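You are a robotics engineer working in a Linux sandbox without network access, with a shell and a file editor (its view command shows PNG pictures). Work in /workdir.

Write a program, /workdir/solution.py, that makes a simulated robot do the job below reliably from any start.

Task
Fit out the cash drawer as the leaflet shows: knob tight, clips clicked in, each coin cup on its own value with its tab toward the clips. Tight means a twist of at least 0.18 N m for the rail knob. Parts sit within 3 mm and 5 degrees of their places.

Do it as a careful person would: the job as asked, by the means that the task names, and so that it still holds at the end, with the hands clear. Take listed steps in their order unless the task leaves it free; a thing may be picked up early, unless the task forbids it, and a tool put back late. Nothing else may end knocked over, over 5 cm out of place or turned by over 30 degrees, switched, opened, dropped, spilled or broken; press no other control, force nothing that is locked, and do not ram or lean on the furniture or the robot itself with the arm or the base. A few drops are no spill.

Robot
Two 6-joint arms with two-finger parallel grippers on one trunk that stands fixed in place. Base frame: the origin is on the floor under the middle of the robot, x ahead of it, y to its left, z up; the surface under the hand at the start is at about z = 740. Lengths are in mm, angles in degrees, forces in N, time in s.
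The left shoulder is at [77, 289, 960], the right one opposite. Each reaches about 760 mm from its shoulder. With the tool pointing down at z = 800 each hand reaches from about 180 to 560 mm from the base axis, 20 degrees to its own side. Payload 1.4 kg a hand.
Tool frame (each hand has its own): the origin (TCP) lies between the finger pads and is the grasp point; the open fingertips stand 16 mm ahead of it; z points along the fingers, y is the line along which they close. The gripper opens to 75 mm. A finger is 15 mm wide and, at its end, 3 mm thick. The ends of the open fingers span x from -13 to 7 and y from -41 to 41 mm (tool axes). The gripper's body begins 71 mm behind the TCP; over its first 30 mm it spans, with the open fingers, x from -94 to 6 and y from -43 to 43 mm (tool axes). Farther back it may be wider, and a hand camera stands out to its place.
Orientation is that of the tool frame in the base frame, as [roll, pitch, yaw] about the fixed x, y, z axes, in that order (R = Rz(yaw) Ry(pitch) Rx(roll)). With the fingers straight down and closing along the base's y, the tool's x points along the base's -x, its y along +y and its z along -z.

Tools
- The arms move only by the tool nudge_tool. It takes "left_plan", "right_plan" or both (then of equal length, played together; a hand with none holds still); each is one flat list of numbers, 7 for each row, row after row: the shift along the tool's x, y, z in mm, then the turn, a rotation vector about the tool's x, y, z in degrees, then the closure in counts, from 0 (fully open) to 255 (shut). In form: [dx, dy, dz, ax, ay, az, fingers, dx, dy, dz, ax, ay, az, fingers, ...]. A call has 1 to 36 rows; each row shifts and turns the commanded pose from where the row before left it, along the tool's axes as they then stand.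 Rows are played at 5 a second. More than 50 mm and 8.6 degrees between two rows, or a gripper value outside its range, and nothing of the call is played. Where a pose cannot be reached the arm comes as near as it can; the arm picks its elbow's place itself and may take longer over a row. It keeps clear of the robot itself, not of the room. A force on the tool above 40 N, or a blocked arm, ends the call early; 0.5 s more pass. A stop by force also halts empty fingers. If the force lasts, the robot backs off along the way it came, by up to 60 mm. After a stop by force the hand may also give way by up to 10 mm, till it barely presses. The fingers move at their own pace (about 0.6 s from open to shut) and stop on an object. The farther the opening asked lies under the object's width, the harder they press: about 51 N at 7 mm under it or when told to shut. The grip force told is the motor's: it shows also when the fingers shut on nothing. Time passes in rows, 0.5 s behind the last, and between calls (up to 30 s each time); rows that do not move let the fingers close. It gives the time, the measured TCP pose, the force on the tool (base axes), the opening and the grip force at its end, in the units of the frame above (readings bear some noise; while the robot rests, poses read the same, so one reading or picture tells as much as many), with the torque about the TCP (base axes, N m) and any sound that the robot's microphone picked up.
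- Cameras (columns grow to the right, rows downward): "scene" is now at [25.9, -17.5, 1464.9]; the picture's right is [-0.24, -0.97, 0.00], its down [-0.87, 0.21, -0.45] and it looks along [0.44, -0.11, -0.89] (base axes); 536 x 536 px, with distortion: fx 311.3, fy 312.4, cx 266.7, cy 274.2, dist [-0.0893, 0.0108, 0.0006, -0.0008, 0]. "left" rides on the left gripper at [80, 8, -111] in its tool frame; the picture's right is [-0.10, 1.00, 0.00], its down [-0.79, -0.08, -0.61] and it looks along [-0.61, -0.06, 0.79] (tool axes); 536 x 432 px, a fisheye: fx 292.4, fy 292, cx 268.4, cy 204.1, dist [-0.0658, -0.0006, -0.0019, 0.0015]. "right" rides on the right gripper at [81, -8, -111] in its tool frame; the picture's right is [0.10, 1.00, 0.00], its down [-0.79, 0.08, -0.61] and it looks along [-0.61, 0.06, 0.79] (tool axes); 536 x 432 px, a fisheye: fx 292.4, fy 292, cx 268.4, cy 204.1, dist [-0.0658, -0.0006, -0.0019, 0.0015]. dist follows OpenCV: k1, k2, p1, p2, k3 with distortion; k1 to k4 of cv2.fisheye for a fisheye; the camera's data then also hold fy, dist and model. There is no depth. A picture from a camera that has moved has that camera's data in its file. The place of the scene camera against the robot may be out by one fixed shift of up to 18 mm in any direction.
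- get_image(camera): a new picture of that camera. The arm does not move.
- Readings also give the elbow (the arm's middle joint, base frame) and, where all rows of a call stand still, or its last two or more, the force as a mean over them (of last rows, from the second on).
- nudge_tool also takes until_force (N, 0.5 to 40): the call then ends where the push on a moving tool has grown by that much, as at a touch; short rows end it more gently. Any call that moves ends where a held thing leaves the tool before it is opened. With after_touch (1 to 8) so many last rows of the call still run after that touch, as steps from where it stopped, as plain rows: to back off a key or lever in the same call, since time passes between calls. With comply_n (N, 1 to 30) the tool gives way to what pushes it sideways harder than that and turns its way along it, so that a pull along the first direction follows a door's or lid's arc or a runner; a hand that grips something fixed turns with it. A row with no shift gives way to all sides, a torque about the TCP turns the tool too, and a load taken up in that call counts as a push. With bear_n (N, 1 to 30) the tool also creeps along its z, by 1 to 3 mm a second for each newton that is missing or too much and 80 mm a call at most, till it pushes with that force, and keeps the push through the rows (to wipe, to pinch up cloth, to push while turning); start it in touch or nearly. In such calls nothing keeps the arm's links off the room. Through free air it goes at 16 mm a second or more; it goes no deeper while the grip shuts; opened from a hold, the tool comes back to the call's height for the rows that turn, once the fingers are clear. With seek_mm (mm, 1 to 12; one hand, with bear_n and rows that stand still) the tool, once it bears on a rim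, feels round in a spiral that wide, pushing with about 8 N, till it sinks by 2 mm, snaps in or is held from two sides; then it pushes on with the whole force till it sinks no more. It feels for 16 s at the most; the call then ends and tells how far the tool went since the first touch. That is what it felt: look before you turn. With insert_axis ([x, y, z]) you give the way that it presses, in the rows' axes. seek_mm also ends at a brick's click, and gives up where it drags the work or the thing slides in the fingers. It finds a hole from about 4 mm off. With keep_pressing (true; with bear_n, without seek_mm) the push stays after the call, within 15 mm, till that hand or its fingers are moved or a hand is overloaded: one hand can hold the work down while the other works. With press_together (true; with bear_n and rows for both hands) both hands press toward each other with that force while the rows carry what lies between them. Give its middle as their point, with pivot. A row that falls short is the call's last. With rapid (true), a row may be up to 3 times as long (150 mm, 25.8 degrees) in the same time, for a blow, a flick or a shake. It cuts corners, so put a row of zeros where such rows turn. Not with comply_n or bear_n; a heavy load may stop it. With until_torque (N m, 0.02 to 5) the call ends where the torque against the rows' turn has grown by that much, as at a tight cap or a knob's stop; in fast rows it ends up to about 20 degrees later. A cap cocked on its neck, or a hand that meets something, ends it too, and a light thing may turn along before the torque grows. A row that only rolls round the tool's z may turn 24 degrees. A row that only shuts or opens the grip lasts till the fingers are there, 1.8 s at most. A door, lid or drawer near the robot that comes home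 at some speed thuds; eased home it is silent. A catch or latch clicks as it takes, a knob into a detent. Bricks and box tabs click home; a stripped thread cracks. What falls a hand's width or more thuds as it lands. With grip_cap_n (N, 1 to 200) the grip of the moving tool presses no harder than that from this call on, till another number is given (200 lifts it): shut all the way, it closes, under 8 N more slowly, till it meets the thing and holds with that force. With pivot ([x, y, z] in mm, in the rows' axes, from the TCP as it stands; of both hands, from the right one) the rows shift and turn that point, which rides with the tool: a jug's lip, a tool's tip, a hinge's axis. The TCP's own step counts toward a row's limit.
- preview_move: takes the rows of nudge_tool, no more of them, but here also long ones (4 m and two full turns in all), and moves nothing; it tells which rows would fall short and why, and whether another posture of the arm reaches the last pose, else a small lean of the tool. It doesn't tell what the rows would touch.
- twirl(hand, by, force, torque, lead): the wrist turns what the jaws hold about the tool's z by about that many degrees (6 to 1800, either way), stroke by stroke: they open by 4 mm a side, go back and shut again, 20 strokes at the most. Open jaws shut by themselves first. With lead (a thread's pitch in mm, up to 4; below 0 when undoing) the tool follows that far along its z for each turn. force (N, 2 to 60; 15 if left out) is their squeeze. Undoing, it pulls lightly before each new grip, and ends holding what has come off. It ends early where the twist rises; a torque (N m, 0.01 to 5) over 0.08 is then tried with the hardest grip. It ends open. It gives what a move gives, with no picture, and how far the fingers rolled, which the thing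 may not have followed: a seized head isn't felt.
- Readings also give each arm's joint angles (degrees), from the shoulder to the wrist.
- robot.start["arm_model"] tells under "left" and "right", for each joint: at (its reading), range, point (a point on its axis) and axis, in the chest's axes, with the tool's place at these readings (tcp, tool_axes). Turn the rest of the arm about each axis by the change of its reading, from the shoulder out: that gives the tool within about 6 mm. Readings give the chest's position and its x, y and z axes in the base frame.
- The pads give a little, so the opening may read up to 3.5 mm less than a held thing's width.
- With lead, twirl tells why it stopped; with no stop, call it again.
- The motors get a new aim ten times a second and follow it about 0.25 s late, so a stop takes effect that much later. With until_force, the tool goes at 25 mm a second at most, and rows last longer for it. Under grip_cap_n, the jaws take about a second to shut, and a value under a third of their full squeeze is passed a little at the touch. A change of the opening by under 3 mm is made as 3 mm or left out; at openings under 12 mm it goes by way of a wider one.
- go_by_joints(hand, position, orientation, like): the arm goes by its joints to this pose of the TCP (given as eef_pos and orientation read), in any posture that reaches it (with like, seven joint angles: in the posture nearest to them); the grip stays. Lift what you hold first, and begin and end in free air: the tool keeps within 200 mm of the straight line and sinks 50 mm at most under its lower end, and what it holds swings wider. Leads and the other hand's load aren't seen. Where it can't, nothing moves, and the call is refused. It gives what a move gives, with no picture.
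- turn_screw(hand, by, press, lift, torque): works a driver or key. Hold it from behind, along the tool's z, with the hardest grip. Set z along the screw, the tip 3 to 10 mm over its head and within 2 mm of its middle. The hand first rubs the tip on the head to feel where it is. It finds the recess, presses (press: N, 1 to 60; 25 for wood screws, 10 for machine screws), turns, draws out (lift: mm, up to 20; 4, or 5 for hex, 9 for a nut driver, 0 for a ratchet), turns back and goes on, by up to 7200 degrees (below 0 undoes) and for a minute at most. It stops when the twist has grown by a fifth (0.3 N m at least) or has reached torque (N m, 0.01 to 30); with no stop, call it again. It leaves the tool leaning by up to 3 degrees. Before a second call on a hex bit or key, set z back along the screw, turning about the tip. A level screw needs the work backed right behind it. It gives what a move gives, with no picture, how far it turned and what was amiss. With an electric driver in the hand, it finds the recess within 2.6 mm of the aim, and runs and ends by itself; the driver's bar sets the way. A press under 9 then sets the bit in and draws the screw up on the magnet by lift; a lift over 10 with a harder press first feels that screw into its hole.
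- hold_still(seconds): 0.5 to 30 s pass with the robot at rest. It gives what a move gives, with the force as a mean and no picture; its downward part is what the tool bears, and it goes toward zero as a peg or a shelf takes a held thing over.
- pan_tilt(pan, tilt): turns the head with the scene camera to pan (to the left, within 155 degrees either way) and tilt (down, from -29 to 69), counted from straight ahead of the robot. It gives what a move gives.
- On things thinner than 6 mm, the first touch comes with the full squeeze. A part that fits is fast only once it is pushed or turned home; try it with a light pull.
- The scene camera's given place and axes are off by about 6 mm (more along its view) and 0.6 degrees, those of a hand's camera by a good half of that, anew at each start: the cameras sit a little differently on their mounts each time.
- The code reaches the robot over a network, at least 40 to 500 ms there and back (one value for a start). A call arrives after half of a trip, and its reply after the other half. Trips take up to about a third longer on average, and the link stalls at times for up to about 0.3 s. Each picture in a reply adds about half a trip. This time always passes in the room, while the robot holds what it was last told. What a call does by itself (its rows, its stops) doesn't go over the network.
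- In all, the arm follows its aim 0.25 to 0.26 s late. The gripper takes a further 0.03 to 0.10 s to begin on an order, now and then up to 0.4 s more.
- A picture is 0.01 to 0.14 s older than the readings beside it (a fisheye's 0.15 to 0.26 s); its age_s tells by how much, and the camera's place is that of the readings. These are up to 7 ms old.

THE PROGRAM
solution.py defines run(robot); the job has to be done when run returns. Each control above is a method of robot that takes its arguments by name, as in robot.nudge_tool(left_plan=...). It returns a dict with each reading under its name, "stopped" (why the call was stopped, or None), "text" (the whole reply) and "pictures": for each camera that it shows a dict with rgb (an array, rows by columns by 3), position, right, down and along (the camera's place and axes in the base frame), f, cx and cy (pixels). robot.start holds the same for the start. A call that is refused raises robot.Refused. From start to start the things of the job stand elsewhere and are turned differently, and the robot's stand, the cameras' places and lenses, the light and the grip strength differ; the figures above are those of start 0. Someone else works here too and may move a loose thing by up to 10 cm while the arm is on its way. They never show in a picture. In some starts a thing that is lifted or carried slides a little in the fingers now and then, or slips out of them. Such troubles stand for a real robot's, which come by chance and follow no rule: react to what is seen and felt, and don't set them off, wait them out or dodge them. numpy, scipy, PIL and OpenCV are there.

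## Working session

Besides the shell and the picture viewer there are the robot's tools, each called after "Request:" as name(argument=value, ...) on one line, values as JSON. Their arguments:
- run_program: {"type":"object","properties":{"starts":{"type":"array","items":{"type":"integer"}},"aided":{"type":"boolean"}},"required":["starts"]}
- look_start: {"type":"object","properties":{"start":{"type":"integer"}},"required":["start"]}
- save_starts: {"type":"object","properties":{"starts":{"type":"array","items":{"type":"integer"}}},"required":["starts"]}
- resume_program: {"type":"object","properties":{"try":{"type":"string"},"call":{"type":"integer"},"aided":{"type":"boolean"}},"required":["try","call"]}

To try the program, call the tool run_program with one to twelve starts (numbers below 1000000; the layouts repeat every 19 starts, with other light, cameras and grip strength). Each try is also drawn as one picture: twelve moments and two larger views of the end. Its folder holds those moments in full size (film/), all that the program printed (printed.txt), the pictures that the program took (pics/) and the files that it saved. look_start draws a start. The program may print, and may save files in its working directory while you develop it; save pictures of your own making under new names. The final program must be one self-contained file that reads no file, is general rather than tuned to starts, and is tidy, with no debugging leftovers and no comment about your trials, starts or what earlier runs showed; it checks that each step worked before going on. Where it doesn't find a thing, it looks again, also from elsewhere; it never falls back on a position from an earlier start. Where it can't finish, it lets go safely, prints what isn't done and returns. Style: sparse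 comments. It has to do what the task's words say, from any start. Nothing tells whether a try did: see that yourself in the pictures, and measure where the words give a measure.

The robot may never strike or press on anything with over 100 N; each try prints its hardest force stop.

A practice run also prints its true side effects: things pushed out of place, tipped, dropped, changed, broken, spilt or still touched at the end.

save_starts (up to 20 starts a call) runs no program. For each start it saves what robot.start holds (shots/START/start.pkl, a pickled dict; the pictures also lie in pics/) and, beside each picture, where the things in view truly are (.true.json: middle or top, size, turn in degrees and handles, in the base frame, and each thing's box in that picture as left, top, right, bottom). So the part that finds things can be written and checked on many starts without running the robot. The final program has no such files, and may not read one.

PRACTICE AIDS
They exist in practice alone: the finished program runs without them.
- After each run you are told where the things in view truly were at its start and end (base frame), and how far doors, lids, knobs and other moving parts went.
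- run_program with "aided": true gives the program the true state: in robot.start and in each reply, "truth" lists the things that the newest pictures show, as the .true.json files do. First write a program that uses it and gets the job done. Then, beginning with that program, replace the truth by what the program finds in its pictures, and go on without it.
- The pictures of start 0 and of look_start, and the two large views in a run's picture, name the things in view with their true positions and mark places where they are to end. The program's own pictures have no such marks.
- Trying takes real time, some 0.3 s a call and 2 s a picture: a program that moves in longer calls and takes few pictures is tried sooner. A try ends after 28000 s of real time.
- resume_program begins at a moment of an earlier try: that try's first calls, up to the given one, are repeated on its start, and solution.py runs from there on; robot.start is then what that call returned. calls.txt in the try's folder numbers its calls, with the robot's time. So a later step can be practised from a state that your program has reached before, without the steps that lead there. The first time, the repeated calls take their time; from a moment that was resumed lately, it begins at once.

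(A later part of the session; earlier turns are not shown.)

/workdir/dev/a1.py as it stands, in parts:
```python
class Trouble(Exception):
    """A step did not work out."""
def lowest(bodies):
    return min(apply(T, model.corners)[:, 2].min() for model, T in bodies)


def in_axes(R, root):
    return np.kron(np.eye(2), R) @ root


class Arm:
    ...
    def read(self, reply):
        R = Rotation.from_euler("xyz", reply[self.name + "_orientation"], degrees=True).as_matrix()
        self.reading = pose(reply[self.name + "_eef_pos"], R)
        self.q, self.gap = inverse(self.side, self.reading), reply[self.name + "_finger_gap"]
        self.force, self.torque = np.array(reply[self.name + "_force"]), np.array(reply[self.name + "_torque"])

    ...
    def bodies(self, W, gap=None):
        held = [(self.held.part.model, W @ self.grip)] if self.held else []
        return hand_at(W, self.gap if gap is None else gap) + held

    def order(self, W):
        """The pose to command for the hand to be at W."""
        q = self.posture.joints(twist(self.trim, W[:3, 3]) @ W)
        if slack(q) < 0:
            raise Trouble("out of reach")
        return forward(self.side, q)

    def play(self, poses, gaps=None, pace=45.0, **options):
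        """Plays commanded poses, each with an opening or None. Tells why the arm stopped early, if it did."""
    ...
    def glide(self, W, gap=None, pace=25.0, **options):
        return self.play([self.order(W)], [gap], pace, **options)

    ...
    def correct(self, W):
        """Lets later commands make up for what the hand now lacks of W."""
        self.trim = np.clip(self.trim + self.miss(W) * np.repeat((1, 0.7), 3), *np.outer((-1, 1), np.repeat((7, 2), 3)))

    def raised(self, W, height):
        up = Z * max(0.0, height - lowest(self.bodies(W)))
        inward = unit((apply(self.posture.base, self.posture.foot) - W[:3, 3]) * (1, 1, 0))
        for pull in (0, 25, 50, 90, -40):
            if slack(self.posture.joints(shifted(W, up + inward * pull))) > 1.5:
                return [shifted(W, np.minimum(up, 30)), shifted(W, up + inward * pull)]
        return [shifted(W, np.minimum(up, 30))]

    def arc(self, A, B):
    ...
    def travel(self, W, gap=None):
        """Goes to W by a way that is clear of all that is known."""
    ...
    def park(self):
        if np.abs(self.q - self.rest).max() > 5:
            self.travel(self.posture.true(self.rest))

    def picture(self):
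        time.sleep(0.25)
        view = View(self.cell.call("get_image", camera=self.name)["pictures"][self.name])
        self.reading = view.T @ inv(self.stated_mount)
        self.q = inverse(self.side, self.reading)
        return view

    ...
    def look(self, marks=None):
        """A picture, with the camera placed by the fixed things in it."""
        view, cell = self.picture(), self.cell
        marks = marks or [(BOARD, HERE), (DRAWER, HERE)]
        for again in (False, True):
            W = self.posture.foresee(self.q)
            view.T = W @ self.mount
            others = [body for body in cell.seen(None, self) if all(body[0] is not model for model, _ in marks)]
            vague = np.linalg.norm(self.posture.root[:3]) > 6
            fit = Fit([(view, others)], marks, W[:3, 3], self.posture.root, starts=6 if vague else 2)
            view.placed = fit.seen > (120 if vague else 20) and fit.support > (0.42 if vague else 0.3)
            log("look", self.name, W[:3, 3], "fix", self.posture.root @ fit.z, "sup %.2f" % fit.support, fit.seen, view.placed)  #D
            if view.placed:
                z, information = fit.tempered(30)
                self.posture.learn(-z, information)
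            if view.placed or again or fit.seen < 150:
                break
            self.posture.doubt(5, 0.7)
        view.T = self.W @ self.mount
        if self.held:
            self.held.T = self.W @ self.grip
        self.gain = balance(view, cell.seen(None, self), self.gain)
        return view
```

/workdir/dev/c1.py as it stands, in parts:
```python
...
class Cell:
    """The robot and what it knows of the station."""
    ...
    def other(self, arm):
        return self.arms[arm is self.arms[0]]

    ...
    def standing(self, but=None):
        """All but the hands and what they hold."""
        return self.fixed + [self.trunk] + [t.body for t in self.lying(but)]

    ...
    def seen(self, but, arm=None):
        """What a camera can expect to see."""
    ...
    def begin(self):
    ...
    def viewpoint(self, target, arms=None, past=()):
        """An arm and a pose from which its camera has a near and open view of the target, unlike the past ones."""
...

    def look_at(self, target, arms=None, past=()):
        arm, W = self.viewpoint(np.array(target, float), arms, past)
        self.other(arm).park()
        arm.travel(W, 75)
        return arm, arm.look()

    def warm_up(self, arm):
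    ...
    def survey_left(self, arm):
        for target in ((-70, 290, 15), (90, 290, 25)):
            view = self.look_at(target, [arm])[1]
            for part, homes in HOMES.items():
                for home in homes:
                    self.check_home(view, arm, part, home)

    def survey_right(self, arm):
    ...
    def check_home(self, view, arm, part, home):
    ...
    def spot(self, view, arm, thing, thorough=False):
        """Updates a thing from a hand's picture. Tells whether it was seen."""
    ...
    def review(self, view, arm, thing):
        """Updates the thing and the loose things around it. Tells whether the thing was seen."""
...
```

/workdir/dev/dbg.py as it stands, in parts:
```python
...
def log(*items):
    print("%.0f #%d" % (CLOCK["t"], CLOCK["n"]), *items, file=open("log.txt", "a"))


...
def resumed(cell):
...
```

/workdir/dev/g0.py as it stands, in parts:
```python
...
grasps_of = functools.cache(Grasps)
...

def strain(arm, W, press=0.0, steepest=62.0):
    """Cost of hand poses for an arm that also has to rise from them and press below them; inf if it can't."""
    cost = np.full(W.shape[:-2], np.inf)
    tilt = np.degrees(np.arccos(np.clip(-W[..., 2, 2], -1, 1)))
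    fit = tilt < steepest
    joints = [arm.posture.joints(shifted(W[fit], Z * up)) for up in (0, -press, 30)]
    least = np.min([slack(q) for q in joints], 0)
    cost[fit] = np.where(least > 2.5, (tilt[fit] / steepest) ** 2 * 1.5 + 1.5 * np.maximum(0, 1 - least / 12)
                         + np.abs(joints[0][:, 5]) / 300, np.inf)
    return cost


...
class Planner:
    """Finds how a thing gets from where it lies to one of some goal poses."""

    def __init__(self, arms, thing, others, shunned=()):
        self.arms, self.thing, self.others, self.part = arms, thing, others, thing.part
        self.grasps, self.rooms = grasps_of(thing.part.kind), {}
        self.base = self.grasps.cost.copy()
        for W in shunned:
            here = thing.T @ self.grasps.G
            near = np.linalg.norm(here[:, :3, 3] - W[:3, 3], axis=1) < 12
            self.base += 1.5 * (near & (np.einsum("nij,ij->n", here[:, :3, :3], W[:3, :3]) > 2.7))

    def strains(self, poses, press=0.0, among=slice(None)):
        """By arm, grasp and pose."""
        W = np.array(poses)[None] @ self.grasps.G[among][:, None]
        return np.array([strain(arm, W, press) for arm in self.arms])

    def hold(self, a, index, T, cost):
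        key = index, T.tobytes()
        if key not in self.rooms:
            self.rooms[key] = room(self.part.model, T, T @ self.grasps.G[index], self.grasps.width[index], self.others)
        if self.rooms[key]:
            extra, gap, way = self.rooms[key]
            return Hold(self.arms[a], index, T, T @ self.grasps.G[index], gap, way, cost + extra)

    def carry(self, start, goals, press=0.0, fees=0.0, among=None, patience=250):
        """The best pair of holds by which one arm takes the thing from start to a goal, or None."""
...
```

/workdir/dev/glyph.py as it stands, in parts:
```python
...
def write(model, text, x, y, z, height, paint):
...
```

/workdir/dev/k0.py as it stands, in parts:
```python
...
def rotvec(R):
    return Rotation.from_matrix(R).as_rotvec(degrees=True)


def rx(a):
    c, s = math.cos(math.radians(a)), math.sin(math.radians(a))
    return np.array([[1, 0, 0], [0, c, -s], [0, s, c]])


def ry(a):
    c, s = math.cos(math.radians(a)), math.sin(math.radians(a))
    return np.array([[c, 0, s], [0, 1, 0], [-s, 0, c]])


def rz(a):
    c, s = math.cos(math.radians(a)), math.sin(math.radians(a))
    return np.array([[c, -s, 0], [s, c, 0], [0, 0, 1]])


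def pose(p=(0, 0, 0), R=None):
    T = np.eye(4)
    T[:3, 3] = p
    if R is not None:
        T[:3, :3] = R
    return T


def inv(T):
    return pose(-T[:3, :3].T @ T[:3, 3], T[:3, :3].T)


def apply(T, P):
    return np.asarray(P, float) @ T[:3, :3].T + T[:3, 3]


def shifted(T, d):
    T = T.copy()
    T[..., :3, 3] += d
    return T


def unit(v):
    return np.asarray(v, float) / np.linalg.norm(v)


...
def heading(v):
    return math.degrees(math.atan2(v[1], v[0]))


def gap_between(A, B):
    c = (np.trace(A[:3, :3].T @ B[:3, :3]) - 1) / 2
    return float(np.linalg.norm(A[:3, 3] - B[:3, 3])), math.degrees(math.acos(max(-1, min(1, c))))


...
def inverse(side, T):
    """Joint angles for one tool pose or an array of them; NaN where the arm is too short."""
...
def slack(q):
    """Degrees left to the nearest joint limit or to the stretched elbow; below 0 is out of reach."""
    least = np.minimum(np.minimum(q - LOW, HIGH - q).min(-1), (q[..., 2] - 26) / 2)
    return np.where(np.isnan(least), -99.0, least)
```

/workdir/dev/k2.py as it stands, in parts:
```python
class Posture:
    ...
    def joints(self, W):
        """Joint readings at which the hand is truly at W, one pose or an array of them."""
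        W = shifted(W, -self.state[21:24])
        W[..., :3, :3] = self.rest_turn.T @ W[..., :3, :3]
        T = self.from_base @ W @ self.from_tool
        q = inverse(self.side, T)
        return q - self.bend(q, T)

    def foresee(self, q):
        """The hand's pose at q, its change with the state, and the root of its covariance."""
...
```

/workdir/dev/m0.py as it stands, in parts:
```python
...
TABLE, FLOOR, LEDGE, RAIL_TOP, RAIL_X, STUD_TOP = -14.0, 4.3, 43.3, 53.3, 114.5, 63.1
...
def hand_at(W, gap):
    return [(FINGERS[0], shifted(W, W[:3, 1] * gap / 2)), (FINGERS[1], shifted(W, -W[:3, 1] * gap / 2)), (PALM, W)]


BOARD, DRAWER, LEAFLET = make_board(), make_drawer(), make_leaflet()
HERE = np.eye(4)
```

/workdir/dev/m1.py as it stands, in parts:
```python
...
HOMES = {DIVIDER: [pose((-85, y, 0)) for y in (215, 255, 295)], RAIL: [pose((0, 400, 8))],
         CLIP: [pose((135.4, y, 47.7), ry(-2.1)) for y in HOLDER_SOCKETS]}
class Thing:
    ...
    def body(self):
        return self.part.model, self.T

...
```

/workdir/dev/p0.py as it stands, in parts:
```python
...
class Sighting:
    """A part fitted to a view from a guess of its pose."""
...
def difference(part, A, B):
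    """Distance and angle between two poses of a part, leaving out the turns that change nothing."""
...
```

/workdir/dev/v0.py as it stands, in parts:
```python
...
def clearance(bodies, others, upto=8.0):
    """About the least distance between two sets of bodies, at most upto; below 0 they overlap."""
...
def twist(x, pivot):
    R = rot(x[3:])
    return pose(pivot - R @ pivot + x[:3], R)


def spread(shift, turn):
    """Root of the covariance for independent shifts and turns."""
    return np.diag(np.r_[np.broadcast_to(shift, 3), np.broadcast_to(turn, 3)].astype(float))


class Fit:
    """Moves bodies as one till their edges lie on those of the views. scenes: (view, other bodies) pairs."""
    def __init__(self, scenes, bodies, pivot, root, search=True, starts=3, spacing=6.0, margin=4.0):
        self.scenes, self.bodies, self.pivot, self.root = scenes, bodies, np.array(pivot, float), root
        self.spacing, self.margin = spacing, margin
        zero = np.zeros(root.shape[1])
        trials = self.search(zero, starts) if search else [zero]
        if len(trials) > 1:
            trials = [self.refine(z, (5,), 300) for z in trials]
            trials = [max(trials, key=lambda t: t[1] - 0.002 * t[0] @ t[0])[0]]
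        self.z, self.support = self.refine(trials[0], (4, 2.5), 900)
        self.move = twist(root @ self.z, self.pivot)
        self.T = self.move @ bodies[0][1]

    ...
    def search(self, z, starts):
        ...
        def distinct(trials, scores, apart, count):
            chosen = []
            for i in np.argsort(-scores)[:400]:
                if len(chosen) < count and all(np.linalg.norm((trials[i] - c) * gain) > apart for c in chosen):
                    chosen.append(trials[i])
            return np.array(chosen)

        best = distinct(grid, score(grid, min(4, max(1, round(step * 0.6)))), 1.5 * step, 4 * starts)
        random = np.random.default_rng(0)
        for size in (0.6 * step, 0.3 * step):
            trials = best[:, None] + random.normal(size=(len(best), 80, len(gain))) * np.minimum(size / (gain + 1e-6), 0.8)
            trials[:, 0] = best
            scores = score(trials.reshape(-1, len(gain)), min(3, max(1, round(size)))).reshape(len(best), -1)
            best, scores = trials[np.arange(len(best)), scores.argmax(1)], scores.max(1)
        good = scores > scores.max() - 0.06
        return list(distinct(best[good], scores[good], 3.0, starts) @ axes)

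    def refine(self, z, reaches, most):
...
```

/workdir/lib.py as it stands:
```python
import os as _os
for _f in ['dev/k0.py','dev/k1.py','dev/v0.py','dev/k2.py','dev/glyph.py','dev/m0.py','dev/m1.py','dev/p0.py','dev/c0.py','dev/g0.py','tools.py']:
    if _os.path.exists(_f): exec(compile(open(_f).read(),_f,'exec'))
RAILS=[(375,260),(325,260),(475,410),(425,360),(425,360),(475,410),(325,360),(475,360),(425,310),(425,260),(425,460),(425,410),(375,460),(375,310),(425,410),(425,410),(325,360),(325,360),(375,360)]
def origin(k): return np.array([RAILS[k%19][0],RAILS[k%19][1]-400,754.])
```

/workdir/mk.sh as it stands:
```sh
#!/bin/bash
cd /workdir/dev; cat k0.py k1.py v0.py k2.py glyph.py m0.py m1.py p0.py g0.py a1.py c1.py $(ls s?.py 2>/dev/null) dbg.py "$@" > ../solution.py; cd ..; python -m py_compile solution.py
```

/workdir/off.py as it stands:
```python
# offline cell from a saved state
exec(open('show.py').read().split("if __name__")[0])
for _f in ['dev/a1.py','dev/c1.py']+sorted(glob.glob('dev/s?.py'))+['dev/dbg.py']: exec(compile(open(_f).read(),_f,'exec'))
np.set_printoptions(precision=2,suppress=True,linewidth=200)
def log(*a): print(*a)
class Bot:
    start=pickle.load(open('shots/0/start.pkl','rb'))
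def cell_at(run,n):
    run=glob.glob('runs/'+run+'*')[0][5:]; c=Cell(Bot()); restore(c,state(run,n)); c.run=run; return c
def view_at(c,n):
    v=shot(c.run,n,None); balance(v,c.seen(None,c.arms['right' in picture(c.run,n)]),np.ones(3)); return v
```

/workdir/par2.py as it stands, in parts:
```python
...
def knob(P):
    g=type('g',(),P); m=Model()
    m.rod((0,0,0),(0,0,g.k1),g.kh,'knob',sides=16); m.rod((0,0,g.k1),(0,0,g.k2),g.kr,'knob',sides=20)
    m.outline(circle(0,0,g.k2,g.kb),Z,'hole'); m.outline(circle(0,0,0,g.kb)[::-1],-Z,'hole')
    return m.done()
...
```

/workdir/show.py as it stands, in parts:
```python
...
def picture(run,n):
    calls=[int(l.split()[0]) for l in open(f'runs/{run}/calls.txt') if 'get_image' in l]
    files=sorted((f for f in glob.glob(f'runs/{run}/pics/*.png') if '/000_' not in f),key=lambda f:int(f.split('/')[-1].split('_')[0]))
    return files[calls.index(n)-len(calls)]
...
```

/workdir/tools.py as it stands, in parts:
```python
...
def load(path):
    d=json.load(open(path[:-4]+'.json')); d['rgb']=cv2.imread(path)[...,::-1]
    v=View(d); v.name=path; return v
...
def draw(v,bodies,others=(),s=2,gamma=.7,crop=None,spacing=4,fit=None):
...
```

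```bash
cd /workdir; cat > t.py <<'E'
exec(open('off.py').read())
c=cell_at('010',12); a=c.arms[0]
v=load(picture(c.run,13)); a.q=inverse(1,v.T@inv(a.stated_mount))
W=a.posture.foresee(a.q); print(np.sqrt(np.diag(a.posture.root@a.posture.root.T)))
v.T=W@a.mount
marks=c.fixed[:2]; others=[b for b in c.seen(None,a) if b[0] not in (BOARD,DRAWER)]
for starts,scale in ((2,1),(6,1),(6,2),(12,1)):
    t=time.time(); f=Fit([(v,others)],marks,W[:3,3],a.posture.root*scale,starts=starts); print(starts,scale,a.posture.root*scale@f.z,f.z,f.support,f.seen,time.time()-t)
f=Fit([(v,others)],marks,W[:3,3],a.posture.root,search=False); print(a.posture.root@f.z,f.support)
for z in f.search(np.zeros(6),6):
    z1,s1=f.refine(z,(5,),300); z2,s2=f.refine(z1,(4,2.5),900); z3,s3=f.refine(z2,(6,4,2.5),900); print(a.posture.root@z,a.posture.root@z1,s1,a.posture.root@z2,s2,a.posture.root@z3,s3)
E
python t.py
```

```text
[3.12 2.   2.45 0.42 0.67 0.28]
2 1 [ 4.15 -0.76  5.6   0.64 -0.2  -0.18] [ 1.33 -0.43  2.03  1.52 -0.51 -0.74] 0.5390977346367849 805 0.05233502388000488
6 1 [ 4.09 -2.39  0.65 -0.02 -0.1  -0.07] [ 1.31 -1.24 -0.02  0.29 -0.88 -0.16] 0.5493879503233764 804 0.05703258514404297
6 2 [ 4.2  -0.86  5.71  0.66 -0.24 -0.21] [ 0.67 -0.24  1.04  0.8  -0.3  -0.43] 0.5402774848336329 805 0.10019755363464355
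12 1 [ 4.09 -2.39  0.65 -0.02 -0.1  -0.07] [ 1.31 -1.24 -0.02  0.29 -0.88 -0.16] 0.5493879503233764 804 0.05013537406921387
[ 3.73 -0.64  5.46  0.61 -0.13 -0.07] 0.5330010982138994
[ 4.14 -1.79  1.93  0.04  0.23 -0.09] [ 4.18 -2.19  0.7  -0.04 -0.06 -0.1 ] 0.5586095563859382 [ 4.1  -2.39  0.65 -0.02 -0.1  -0.08] 0.5485615532744351 [ 4.09 -2.38  0.65 -0.02 -0.1  -0.08] 0.5486909989782732
```

```bash
cd /workdir; cat >> t.py <<'E'
f=Fit([(v,others)],marks,W[:3,3],a.posture.root,starts=6)
v.name='#13....'
v.T=inv(f.move)@v.T
cv2.imwrite('v/a.png',draw(v,marks+[(p.model,T) for p,h in HOMES.items() for T in h],others,2.4,.7))
for r in (spread(6,1.5),spread(3,1)):
    f=Fit([(v,others)],marks,W[:3,3],r,starts=6); print(r@f.z,f.support)
    f=Fit([(v,others)],marks[:1],W[:3,3],r,starts=6); print('board',r@f.z,f.support,f.seen)
    f=Fit([(v,others+marks[:1])],marks[1:],W[:3,3],r,starts=6); print('drawer',r@f.z,f.support,f.seen)
E
python t.py | tail -6
```

```text
[ 0.13  1.54  5.03  0.68 -0.11 -0.12] 0.5255821583770891
board [ 0.73 15.58 -1.76 -2.65  0.06  0.09] 0.3224534483351245 340
drawer [-0.32 -0.29 -0.03  0.04 -0.06  0.07] 0.7714768233378754 506
[ 0.04 -0.08 -0.1  -0.01 -0.01 -0.01] 0.5477579071742341
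board [0.59 0.44 3.95 1.27 0.84 0.5 ] 0.3142402576157509 366
drawer [-0.31 -0.26  0.    0.04 -0.06  0.06] 0.7724317115536249 508
```

View /workdir/v/a.png

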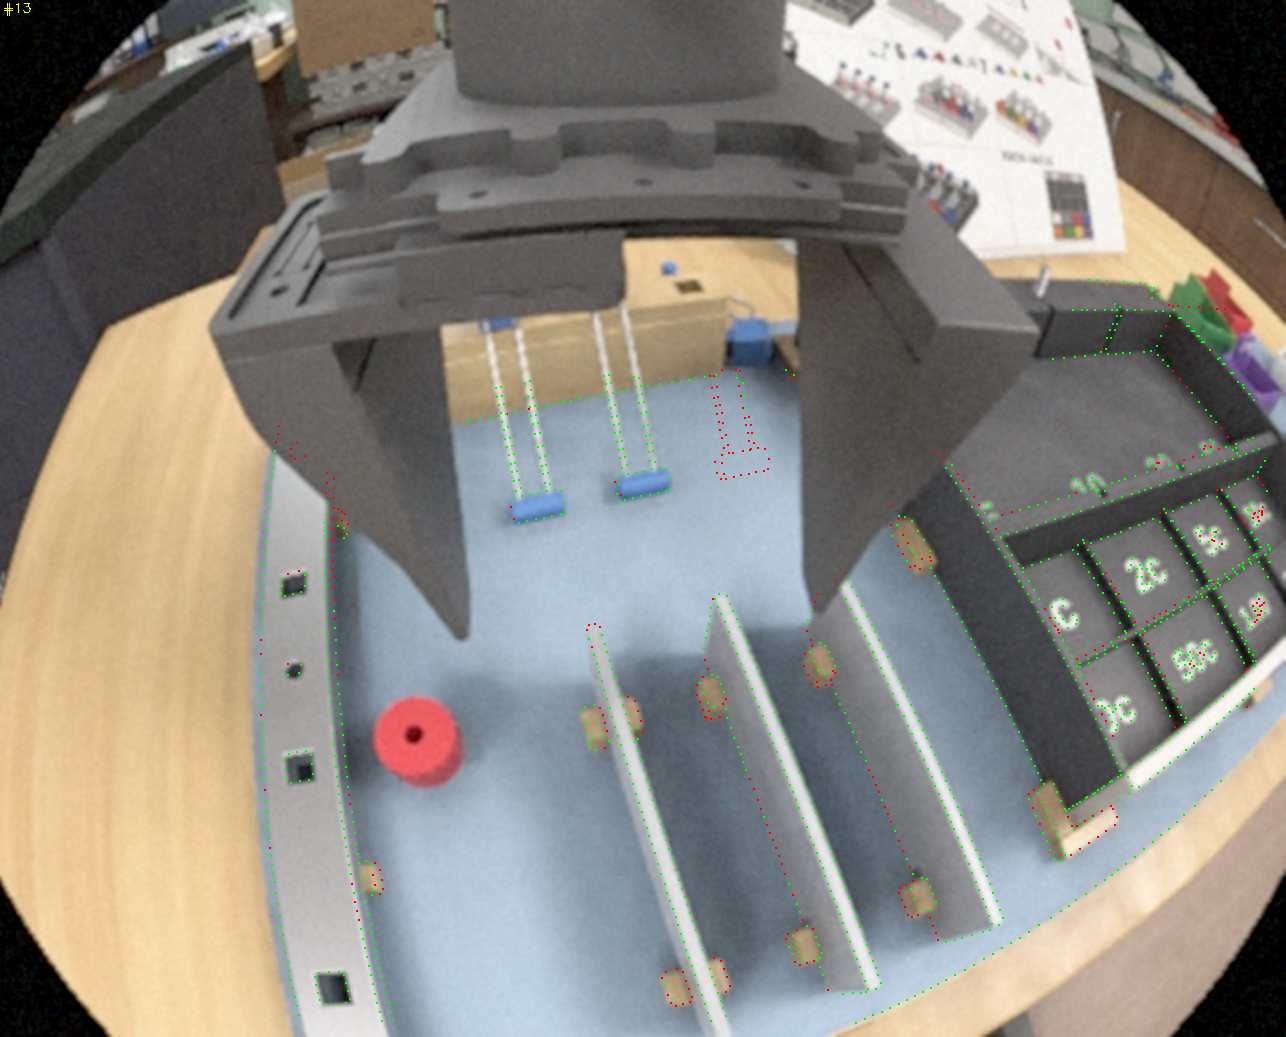

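```bash
cd /workdir; python - <<'E'
import re
def sub(f,a,b,n=1):
    s=open(f).read(); assert s.count(a)>=1,(f,a); open(f,'w').write(s.replace(a,b,n))
sub('dev/v0.py',"""            trials = [self.refine(z, (5,), 300) for z in trials]
""","""            trials = [self.refine(z, (5,), 500) for z in trials]
""")
sub('dev/v0.py',"return list(distinct(best[good], scores[good], 3.0, starts) @ axes)","return list(distinct(best[good], scores[good], 1.2, starts) @ axes)")
sub('dev/a1.py',"""        up = Z * max(0.0, height - lowest(self.bodies(W)))
        inward = unit((apply(self.posture.base, self.posture.foot) - W[:3, 3]) * (1, 1, 0))
        for pull in (0, 25, 50, 90, -40):
            if slack(self.posture.joints(shifted(W, up + inward * pull))) > 1.5:
                return [shifted(W, np.minimum(up, 30)), shifted(W, up + inward * pull)]
        return [shifted(W, np.minimum(up, 30))]
""","""        up, path = max(0.0, height - lowest(self.bodies(W))), [W]
        inward = unit((apply(self.posture.base, self.posture.foot) - W[:3, 3]) * (1, 1, 0))
        for rise in (min(up, 30), up):
            poses = (shifted(W, Z * rise + inward * pull) for pull in (0, 4, 10, 25, 50, 90, -20, -40))
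            path.append(next((U for U in poses if slack(self.posture.joints(U)) > 1), path[-1]))
        return path[1:]
""")
sub('dev/a1.py',"starts=6 if vague else 2)","starts=6 if vague else 3)")
sub('dev/a1.py',"""        marks = marks or [(BOARD, HERE), (DRAWER, HERE)]
""","""        marks = marks or cell.fixed[:2]
""")
sub('dev/a1.py',"""            others = [body for body in cell.seen(None, self) if all(body[0] is not model for model, _ in marks)]
""","""            others = [body for body in cell.seen(None, self) if all(body[0] is not model for model, _ in marks)]
""")
sub('dev/g0.py',"""def strain(arm, W, press=0.0, steepest=62.0):""","""def strain(arm, W, press=0.0, steepest=62.0, rise=30.0):""")
sub('dev/g0.py',"for up in (0, -press, 30)]","for up in (0, -press, rise)]")
sub('dev/g0.py',"""    def __init__(self, arms, thing, others, shunned=()):
        self.arms, self.thing, self.others, self.part = arms, thing, others, thing.part
""","""    def __init__(self, arms, thing, others, shunned=()):
        self.arms, self.thing, self.others, self.part = arms, thing, others, thing.part
        self.rise = {"divider": 50, "knob": 20, "clip": 20}.get(thing.part.kind, 30)
""")
sub('dev/g0.py',"strain(arm, W, press) for arm in self.arms","strain(arm, W, press, rise=self.rise) for arm in self.arms")
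E
cat > dev/s1.py <<'E'


def aligned(part, T, like):
    """Of the poses in which the part looks the same, the one nearest to like."""
    if part.kind == "knob":
        x = like[:3, 0] @ T[:3, :3]
        return T @ pose(R=rz(heading(x)))
    twins = [T]
    if part.turns == 180:
        flips = (rz(180), rx(180), ry(180))
        twins += [T @ pose(part.model.middle - R @ part.model.middle, R) for R in flips]
    return min(twins, key=lambda U: gap_between(U, like)[1])


def take(cell, thing, hold):
    """Closes the fingers on the thing, unless a last look shows that the hold no longer suits."""
    arm, part = hold.arm, thing.part
    G, width = inv(hold.T) @ hold.W, grasps_of(part.kind).width[hold.index]
    cell.other(arm).park()
    arm.travel(arm.above(hold.W, hold.way, 42), hold.gap)
    if not cell.review(arm.look(), arm, thing):
        thing.sure = False
        raise Trouble("it is not in sight")
    thing.T = aligned(part, thing.T, hold.T)
    W, (far, turn) = thing.T @ G, gap_between(thing.T, hold.T)
    if far > 8 or turn > 8 or clearance(hand_at(W, hold.gap), cell.standing(thing), 2) < -0.5:
        return False
    for back in (13, 0):
        U = shifted(W, hold.way * back)
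        stopped, miss = arm.glide(U), arm.miss(U)
        log("approach", back, miss)  #D
        if stopped or miss[:3] @ hold.way < -4:
            thing.sure = False
            raise Trouble("the fingers met something")
        arm.correct(U)
    if np.abs(miss[:3] @ W[:3, :3] * (1, 0.6, 1)).max() > 1.5:
        arm.glide(W)
    arm.close(thing, G, width)
    return True


def inspect(cell, arm, view):
    """Makes sure that the thing is still held, and finds out if it has slid in the fingers."""
    thing, W = arm.held, arm.W
    arm.check_hold()
    others, T = cell.seen(thing, arm), W @ arm.grip
    pads = apply(W, (0, 0, 8))
    tight, wide = (Sighting(view, thing.part, T, others, in_axes(W[:3, :3], root), pads)
                   for root in (spread((0.5, 0.4, 0.5), (0.5, 0.5, 0.4)), spread((3, 0.6, 3), (1, 5, 1))))
    best = wide if wide.score > tight.score + 0.06 else tight
    log("held", tight, "\n     wide", wide, "\n     change", (inv(T) @ best.T)[:3, 3], rotvec((inv(T) @ best.T)[:3, :3]), best is wide)  #D
    if best.score > 0.4:
        thing.T = aligned(thing.part, best.T, T)
        arm.grip = inv(W) @ thing.T


class Guide:
    """Leads a held thing down to its goal. Offsets are from the goal: height, x, y and turn about the vertical."""

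    def __init__(self, cell, arm, goal):
        self.cell, self.arm, self.goal, self.pivot = cell, arm, goal, goal[:3, 3]

    def at(self, h, x=0.0, y=0.0, yaw=0.0):
        return twist(np.array([x, y, h, 0, 0, yaw]), self.pivot) @ self.goal @ inv(self.arm.grip)

    @property
    def offset(self):
        move = self.arm.W @ self.arm.grip @ inv(self.goal)
        x, y, h = apply(move, self.pivot) - self.pivot
        return np.array([h, x, y, heading(move[:3, 0])])

    def go(self, *offsets, pace=8.0, **options):
        stopped = self.arm.play([self.arm.order(self.at(*offset)) for offset in offsets], None, pace, **options)
        log("go", np.array(offsets[-1], float), "is", self.offset, "F", self.arm.force, "M", self.arm.torque * 10, "gap", self.arm.gap)  #D
        self.arm.check_hold()
        if stopped:
            raise Trouble(stopped)
        return self.offset

    def hover(self, h, x=0.0):
        """Comes to rest at this height, led by the camera."""
        arm = self.arm
        arm.travel(arm.above(self.at(h, x), Z, 14))
        for rise in (6, 0):
            inspect(self.cell, arm, arm.look(self.cell.fixed[1:2]))
            self.go((h + rise, x))
            arm.correct(self.at(h + rise, x))

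    def feel(self, rim, press=5.0, radii=(3.0, 4.5), centre=(0.0, 0.0), turn=0.0):
        """Bears on the rim of a hole and circles till the part sinks. Gives where it went in."""
        depth, (x, y) = rim - press, centre
        for radius in (0, *radii):
            steps = np.arange(1, 33) if radius else np.zeros(0)
            spiral = [(depth, x + r * math.cos(a), y + r * math.sin(a), turn * r / radius * math.sin(0.37 * a))
                      for a, r in zip(steps * 0.9, radius * (0.3 + 0.7 * np.minimum(steps, 3 * (33 - steps)) / 25))]
            offset = self.go(*spiral, (depth, x, y), pace=2.0 + radius)
            if offset[0] < rim - 0.55 * press:
                return offset
        raise Trouble("it does not go in")


def let_go(cell, arm, hold):
    """Opens the fingers, draws back and looks at the thing. Tells whether it was seen."""
    thing, W = arm.held, arm.W
    thing.T, arm.held = W @ arm.grip, None
    arm.play([arm.aim], [hold.gap])
    arm.trim = np.zeros(6)
    arm.play([arm.order(arm.above(W, hold.way, back)) for back in (20, 42)], None, 15)
    return cell.spot(arm.look(), arm, thing)
E
python - <<'E'
def sub(f,a,b,n=1):
    s=open(f).read(); assert s.count(a)>=1,(f,a); open(f,'w').write(s.replace(a,b,n))
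sub('/workdir/dev/a1.py',"""    def raised(self, W, height):
        up, path = max(0.0, height - lowest(self.bodies(W))), [W]
        inward = unit((apply(self.posture.base, self.posture.foot) - W[:3, 3]) * (1, 1, 0))
        for rise in (min(up, 30), up):
            poses = (shifted(W, Z * rise + inward * pull) for pull in (0, 4, 10, 25, 50, 90, -20, -40))
            path.append(next((U for U in poses if slack(self.posture.joints(U)) > 1), path[-1]))
        return path[1:]
""","""    def above(self, W, way, far):
        \"\"\"The pose that far from W along the way, drawn toward the shoulder if it is out of reach.\"\"\"
        inward = unit((apply(self.posture.base, self.posture.foot) - W[:3, 3]) * (1, 1, 0))
        poses = (shifted(W, way * far + inward * far * pull) for pull in (0, 0.1, 0.2, 0.35, 0.6, 1, -0.3, -0.6))
        return next((U for U in poses if slack(self.posture.joints(U)) > 1), W)

    def raised(self, W, height):
        up = max(0.0, height - lowest(self.bodies(W)))
        return [self.above(W, Z, min(up, 30)), self.above(W, Z, up)]
""")
sub('/workdir/dev/a1.py',"""    def picture(self):""","""    def close(self, thing, G, width):
        \"\"\"Grips the thing, which the pads then centre and square.\"\"\"
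        self.play([self.aim], [0], grip_cap_n=200 if thing.part.kind != "cup" else 25 if width < 10 else 12)
        log("closed", self.gap, width)  #D
        if not max(0.7, width - 4.5) < self.gap < width + 3:
            thing.sure = False
            raise Trouble("the fingers missed it")
        pads = inv(self.W) @ thing.T @ G
        square = twist(np.r_[0, -pads[1, 3], 0, np.degrees(np.cross(pads[:3, 1], Y))], pads[:3, 3])
        self.held, self.grip, self.width = thing, square @ pads @ inv(G), self.gap

    def check_hold(self):
        if self.gap < max(0.6, 0.6 * self.width - 1):
            self.held.T, self.held.sure, self.held = self.W @ self.grip, False, None
            raise Trouble("it slipped out")

    def picture(self):""")
sub('/workdir/dev/c1.py',"""    def look_at(self, target, arms=None, past=()):
        arm, W = self.viewpoint(np.array(target, float), arms, past)
        self.other(arm).park()
        arm.travel(W, 75)
        return arm, arm.look()
""","""    def look_at(self, target, arms=None, past=(), marks=None):
        arm, W = self.viewpoint(np.array(target, float), arms, past)
        self.other(arm).park()
        arm.travel(W, 75)
        return arm, arm.look(marks)
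""")
sub('/workdir/dev/c1.py',"""        for target in ((-70, 290, 15), (90, 290, 25)):
            view = self.look_at(target, [arm])[1]
            for part, homes in HOMES.items():
                for home in homes:
                    self.check_home(view, arm, part, home)
""","""        stock = [(part.model, T) for part, homes in HOMES.items() for T in homes]
        for target in ((-70, 290, 15), (90, 290, 25)):
            view = self.look_at(target, [arm], (), self.fixed[:2] + stock)[1]
            for part, homes in HOMES.items():
                for home in homes:
                    self.check_home(view, arm, part, home)
            if not self.knob.sure:
                self.spot(view, arm, self.knob)
""")
E
cat > dev/s2.py <<'E'


def seat_divider(guide):
    """Slides the rear end into its slot from the front, then lowers the front end into the other."""
    guide.pivot = guide.goal[:3, 3] + 62 * X
    guide.hover(42, -9)
    guide.go((36, -9))
    guide.arm.correct(guide.at(36, -9))
    for sway in (0, 2.5, 4.5):
        offset = guide.go(*[(36, -3, sway * y) for y in (0.5, 0, -0.5, -1, -0.5, 0, 0.5, 1, 0.5, 0) if sway], (36, 1.5), pace=3)
        if offset[1] > -2.6:
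            break
    else:
        raise Trouble("it does not find the rear slot")
    y = offset[2] / 2
    for sway in (0, 1.2, 2.4):
        turns = [(29, 1.5, y, sway * a) for a in (0.5, 0, -0.5, -1, -0.5, 0, 0.5, 1, 0.5, 0) if sway]
        if guide.go(*turns, (28, 1.5, y), pace=3)[0] < 30.5:
            break
    else:
        raise Trouble("it does not find the front slot")
    for sway in (0, 2):
        if guide.go(*[(h, sway * (-1) ** k, y) for k, h in enumerate((0, 0, -2, -2)) if sway], (-3, 0, y))[0] < 2:
            return
    raise Trouble("it sticks in the slots")


def seat_rail(guide):
    """Threads the rail on the stud, then turns it till it drops on the pegs."""
    guide.hover(23)
    _, x, y, _ = guide.feel(19.8, 6)
    for sway in (0, 1.0, 2.0):
        turns = [(3, x, y, sway * a) for a in (0.3, 0.6, 1, 0.6, 0.3, 0, -0.3, -0.6, -1, -0.6, -0.3) if sway]
        if guide.go(*turns, (2.5, x, y), pace=3)[0] < 5:
            break
    else:
        raise Trouble("it does not find the pegs")
    guide.go((-2, x, y), pace=3)
E
cat > dev/e6.py <<'E'


def run(robot):
    cell = Cell(robot)
    if not resumed(cell):
        cell.begin()
    jobs = [(t, [pose((39.6, y, FLOOR), rz(a)) for a in (0, 180)], seat_divider) for t, y in zip(cell.dividers, (-75, 0, 75))]
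    jobs += [(cell.rail, [pose((RAIL_X, 0, LEDGE), rz(a)) for a in (-90, 90)], seat_rail)]
    for thing, goals, seat in jobs:
        if thing.done:
            continue
        log("=====", thing.name)
        try:
            first, last = Planner(cell.arms[:1], thing, cell.standing(thing)).carry(thing.T, goals, 8)
            log(first, last)
            assert take(cell, thing, first)
            seat(Guide(cell, first.arm, last.T))
        except Trouble as e:
            log("TROUBLE", e)
            first.arm.look()
            return
        log(let_go(cell, first.arm, last), difference(thing.part, thing.T, last.T))
        thing.done = True
E
./mk.sh e6.py
```

```text
(no output)
```

Request:
run_program(starts=[3], aided=true)

```text
start 3: the program ran to its end; ended at 59 s after 40 calls; force stops 0; side effects: cd divider0 is still touched; picture: runs/011_start3/film.png
truly, at the start (base frame, mm): note divider middle [340.0, 175.0, 774.0], turned -90.0 degrees; note divider middle [340.0, 215.0, 774.0], turned -90.0 degrees; note divider middle [340.0, 255.0, 774.0], turned -90.0 degrees; clip rail middle [425.0, 360.0, 767.0], turned 0.0 degrees; coin cup middle [471.0, -424.0, 780.0], turned 101.0 degrees; coin cup middle [385.0, -275.0, 780.0], turned -90.0 degrees; coin cup middle [567.0, -385.0, 780.0], turned -11.0 degrees; coin cup middle [305.0, -275.0, 780.0], turned -90.0 degrees; coin cup middle [299.0, -487.0, 775.0], turned -178.0 degrees; coin cup middle [547.0, -303.0, 780.0], turned -27.0 degrees; coin cup middle [305.0, -380.0, 780.0], turned -90.0 degrees; coin cup middle [465.0, -275.0, 780.0], turned -90.0 degrees; rail knob middle [388.0, 316.0, 767.0], turned -5.0 degrees; note clip middle [525.0, 304.0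, 787.0], turned -90.0 degrees; note clip middle [524.0, 260.0, 787.0], turned -90.0 degrees; note clip middle [525.0, 216.0, 787.0], turned -90.0 degrees
truly, at the end (base frame, mm): note divider middle [460.0, -121.0, 810.0], turned -91.0 degrees; clip rail middle [425.0, 360.0, 767.0], turned 0.0 degrees; coin cup middle [471.0, -424.0, 780.0], turned 101.0 degrees; coin cup middle [385.0, -275.0, 780.0], turned -90.0 degrees; coin cup middle [567.0, -385.0, 780.0], turned -11.0 degrees; coin cup middle [305.0, -275.0, 780.0], turned -90.0 degrees; coin cup middle [299.0, -487.0, 775.0], turned -178.0 degrees; coin cup middle [547.0, -303.0, 780.0], turned -27.0 degrees; coin cup middle [305.0, -380.0, 780.0], turned -90.0 degrees; coin cup middle [465.0, -275.0, 780.0], turned -90.0 degrees; rail knob middle [388.0, 316.0, 767.0], turned -5.0 degrees; note clip middle [525.0, 304.0, 787.0], turned -90.0 degrees; note clip middle [524.0, 260.0, 787.0], turned -90.0 degrees; note clip middle [525.0, 216.0, 787.0], turned -90.0 degrees; cash drawer insert middle [423.0, -40.0, 786.0], turned -90.0 degrees; drawer kit board middle [425.0, -40.0, 771.0], turned -90.0 degrees
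```

```bash
cd /workdir; cut -c1-190 runs/011_start3/log.txt | grep -v " home " | tail -42
```

```text
6 #4 station [417.  -42.  774.5] 0.6171611167661956
10 #7 mount left [-3.6  0.2  3.8  0.   0.1 -0. ] 0.7108710139394987 212
12 #9 mount left [-0.   0.8  1.9  0.  -0.3  0.4] 0.5997424103676059 175
15 #11 look left [-36.7 134.4 105.5] fix [ 3.6  2.3  5.5 -0.5 -1.2  7.1] sup 0.71 900 True
17 #13 look left [-42.3 285.8 101.7] fix [ 4.1 -2.5 -0.3 -0.1 -0.  -0.1] sup 0.70 900 True
17 #13 detect knob <1.02 sup0.86 n60 col0.96 bl0.10 sh1.00 [-36.7 356.1  -0. ] r[ 0.  -0.   0.9]>
21 #15 look left [ 88.9 263.3 111.1] fix [ 0.9  1.4 -1.   0.1 -0.2 -0.1] sup 0.57 888 True
28 #19 mount right [-0.5  2.3  6.4  0.1  0.5 -0.1] 0.6549908344686536 210
29 #21 mount right [ 0.1 -0.3  1.4  0.  -0.1 -0.2] 0.6507912671608159 171
32 #23 look right [ -34.9 -141.2  108.4] fix [ 4.1  5.5  4.5  1.2 -3.8 -1.3] sup 0.83 900 True
32 #23 ===== divider
32 #23 <left c0.65 tilt37 tip[ 1.8 -0.  17.1] y[0. 1. 0.] gap20> <left c0.72 tilt38 tip[ 1.8  0.  17.1] y[0. 1. 0.] gap20>
38 #26 look left [-93.  217.8  73.8] fix [-1.9  0.5  0.7 -0.1  0.1  0.3] sup 0.68 767 True
38 #26 track divider <0.95 sup0.79 n131 col0.87 bl0.07 sh0.99 [-84.9 215.2  -0.1] r[ 0.  -0.1  0.1]>
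38 #26 track divider <0.85 sup0.72 n173 col0.85 bl0.12 sh0.98 [-84.6 255.2  -0.1] r[-0.2 -0.   0.1]>
38 #26 track divider <0.66 sup0.74 n182 col0.55 bl0.21 sh0.96 [-85.6 295.6  -0.1] r[0.4 0.  0.1]>
40 #27 approach 13 [ 0.9 -2.6 -0.  -0.1 -0.3  0.9]
41 #28 approach 0 [-1.4  0.8 -0.5  0.   0.1  0. ]
42 #29 closed 2.9 3.9
46 #31 look left [ 19.9 -76.4  92. ] fix [-3.  -1.6 -0.8 -0.2  0.2  0.1] sup 0.75 501 True
46 #31 held <0.79 sup0.63 n104 col0.93 bl0.17 sh0.90 [ 29.  -74.9  62.1] r[ 0.4  0.2 -0.2]> 
     wide <0.92 sup0.77 n98 col0.95 bl0.15 sh0.85 [ 34.1 -75.4  62.2] r[-0.2 -1.4  0.2]> 
     change [ 5.2 -0.4 -0.2] [-0.4 -1.8  0.5] True
48 #32 go [48. -9.] is [ 48.1 -11.3   1.1  -0.1] F [-5.9  9.6 -0.3] M [-0.3 -0.9  0.1] gap 2.9
48 #33 look left [ 18.2 -74.   84. ] fix [-0.3 -0.1  0.5  0.   0.1  0. ] sup 0.75 561 True
48 #33 held <0.92 sup0.78 n98 col0.94 bl0.14 sh0.85 [ 29.  -74.2  52.8] r[ 0.2 -0.2 -0.1]> 
     wide <0.93 sup0.78 n98 col0.94 bl0.14 sh0.86 [ 29.  -74.3  52.4] r[ 0.2  0.1 -0.2]> 
     change [-0.1 -0.1 -0. ] [-0.1  0.  -0.1] False
49 #34 go [42. -9.] is [42.6 -8.6  1.4  0.1] F [-7.6  9.3 -0.1] M [ 0.2 -0.3  0.2] gap 2.9
50 #35 go [36. -9.] is [35.9 -8.6 -0.  -0.1] F [ 2.4 -4.   1.2] M [ 0.8 -0.1  0.4] gap 2.9
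52 #36 go [36.   1.5] is [36.1  0.8 -1.   0.3] F [-1.1 -0.4 -0.3] M [0.6 0.3 0.7] gap 2.9
53 #37 go [28.   1.5 -0.5] is [30.9  1.1 -1.8 -0.3] F [ 4.3 -6.9  7.4] M [ 1.8  4.9 -0.4] gap 2.9
56 #38 go [28.   1.5 -0.5] is [30.8  1.4 -3.1 -0. ] F [ 3.3 -5.   6.1] M [1.3 3.8 0.3] gap 2.9
59 #39 go [28.   1.5 -0.5] is [31.5  2.4 -4.9 -0.1] F [ 4.2 -6.5  5.8] M [ 1.1  3.9 -0.1] gap 2.9
59 #39 TROUBLE it does not find the front slot
59 #40 look left [ 31.7 -78.7  66.3] fix [ 2.   1.9 -0.6  0.1  0.1  0.3] sup 0.71 611 True
```

```bash
cd /workdir; python show.py 011 26 31 m=0 s=2.2 crop=150,130,420,432 g=.7; cp v/a.png v/b.png; python show.py 011 26 31 m=1 s=2.2 crop=150,130,420,432 g=.7; python -c "
import cv2,numpy as np; cv2.imwrite('v/a.png',np.vstack([cv2.imread('v/b.png'),cv2.imread('v/a.png')]))"
```

```text
(no output)
```

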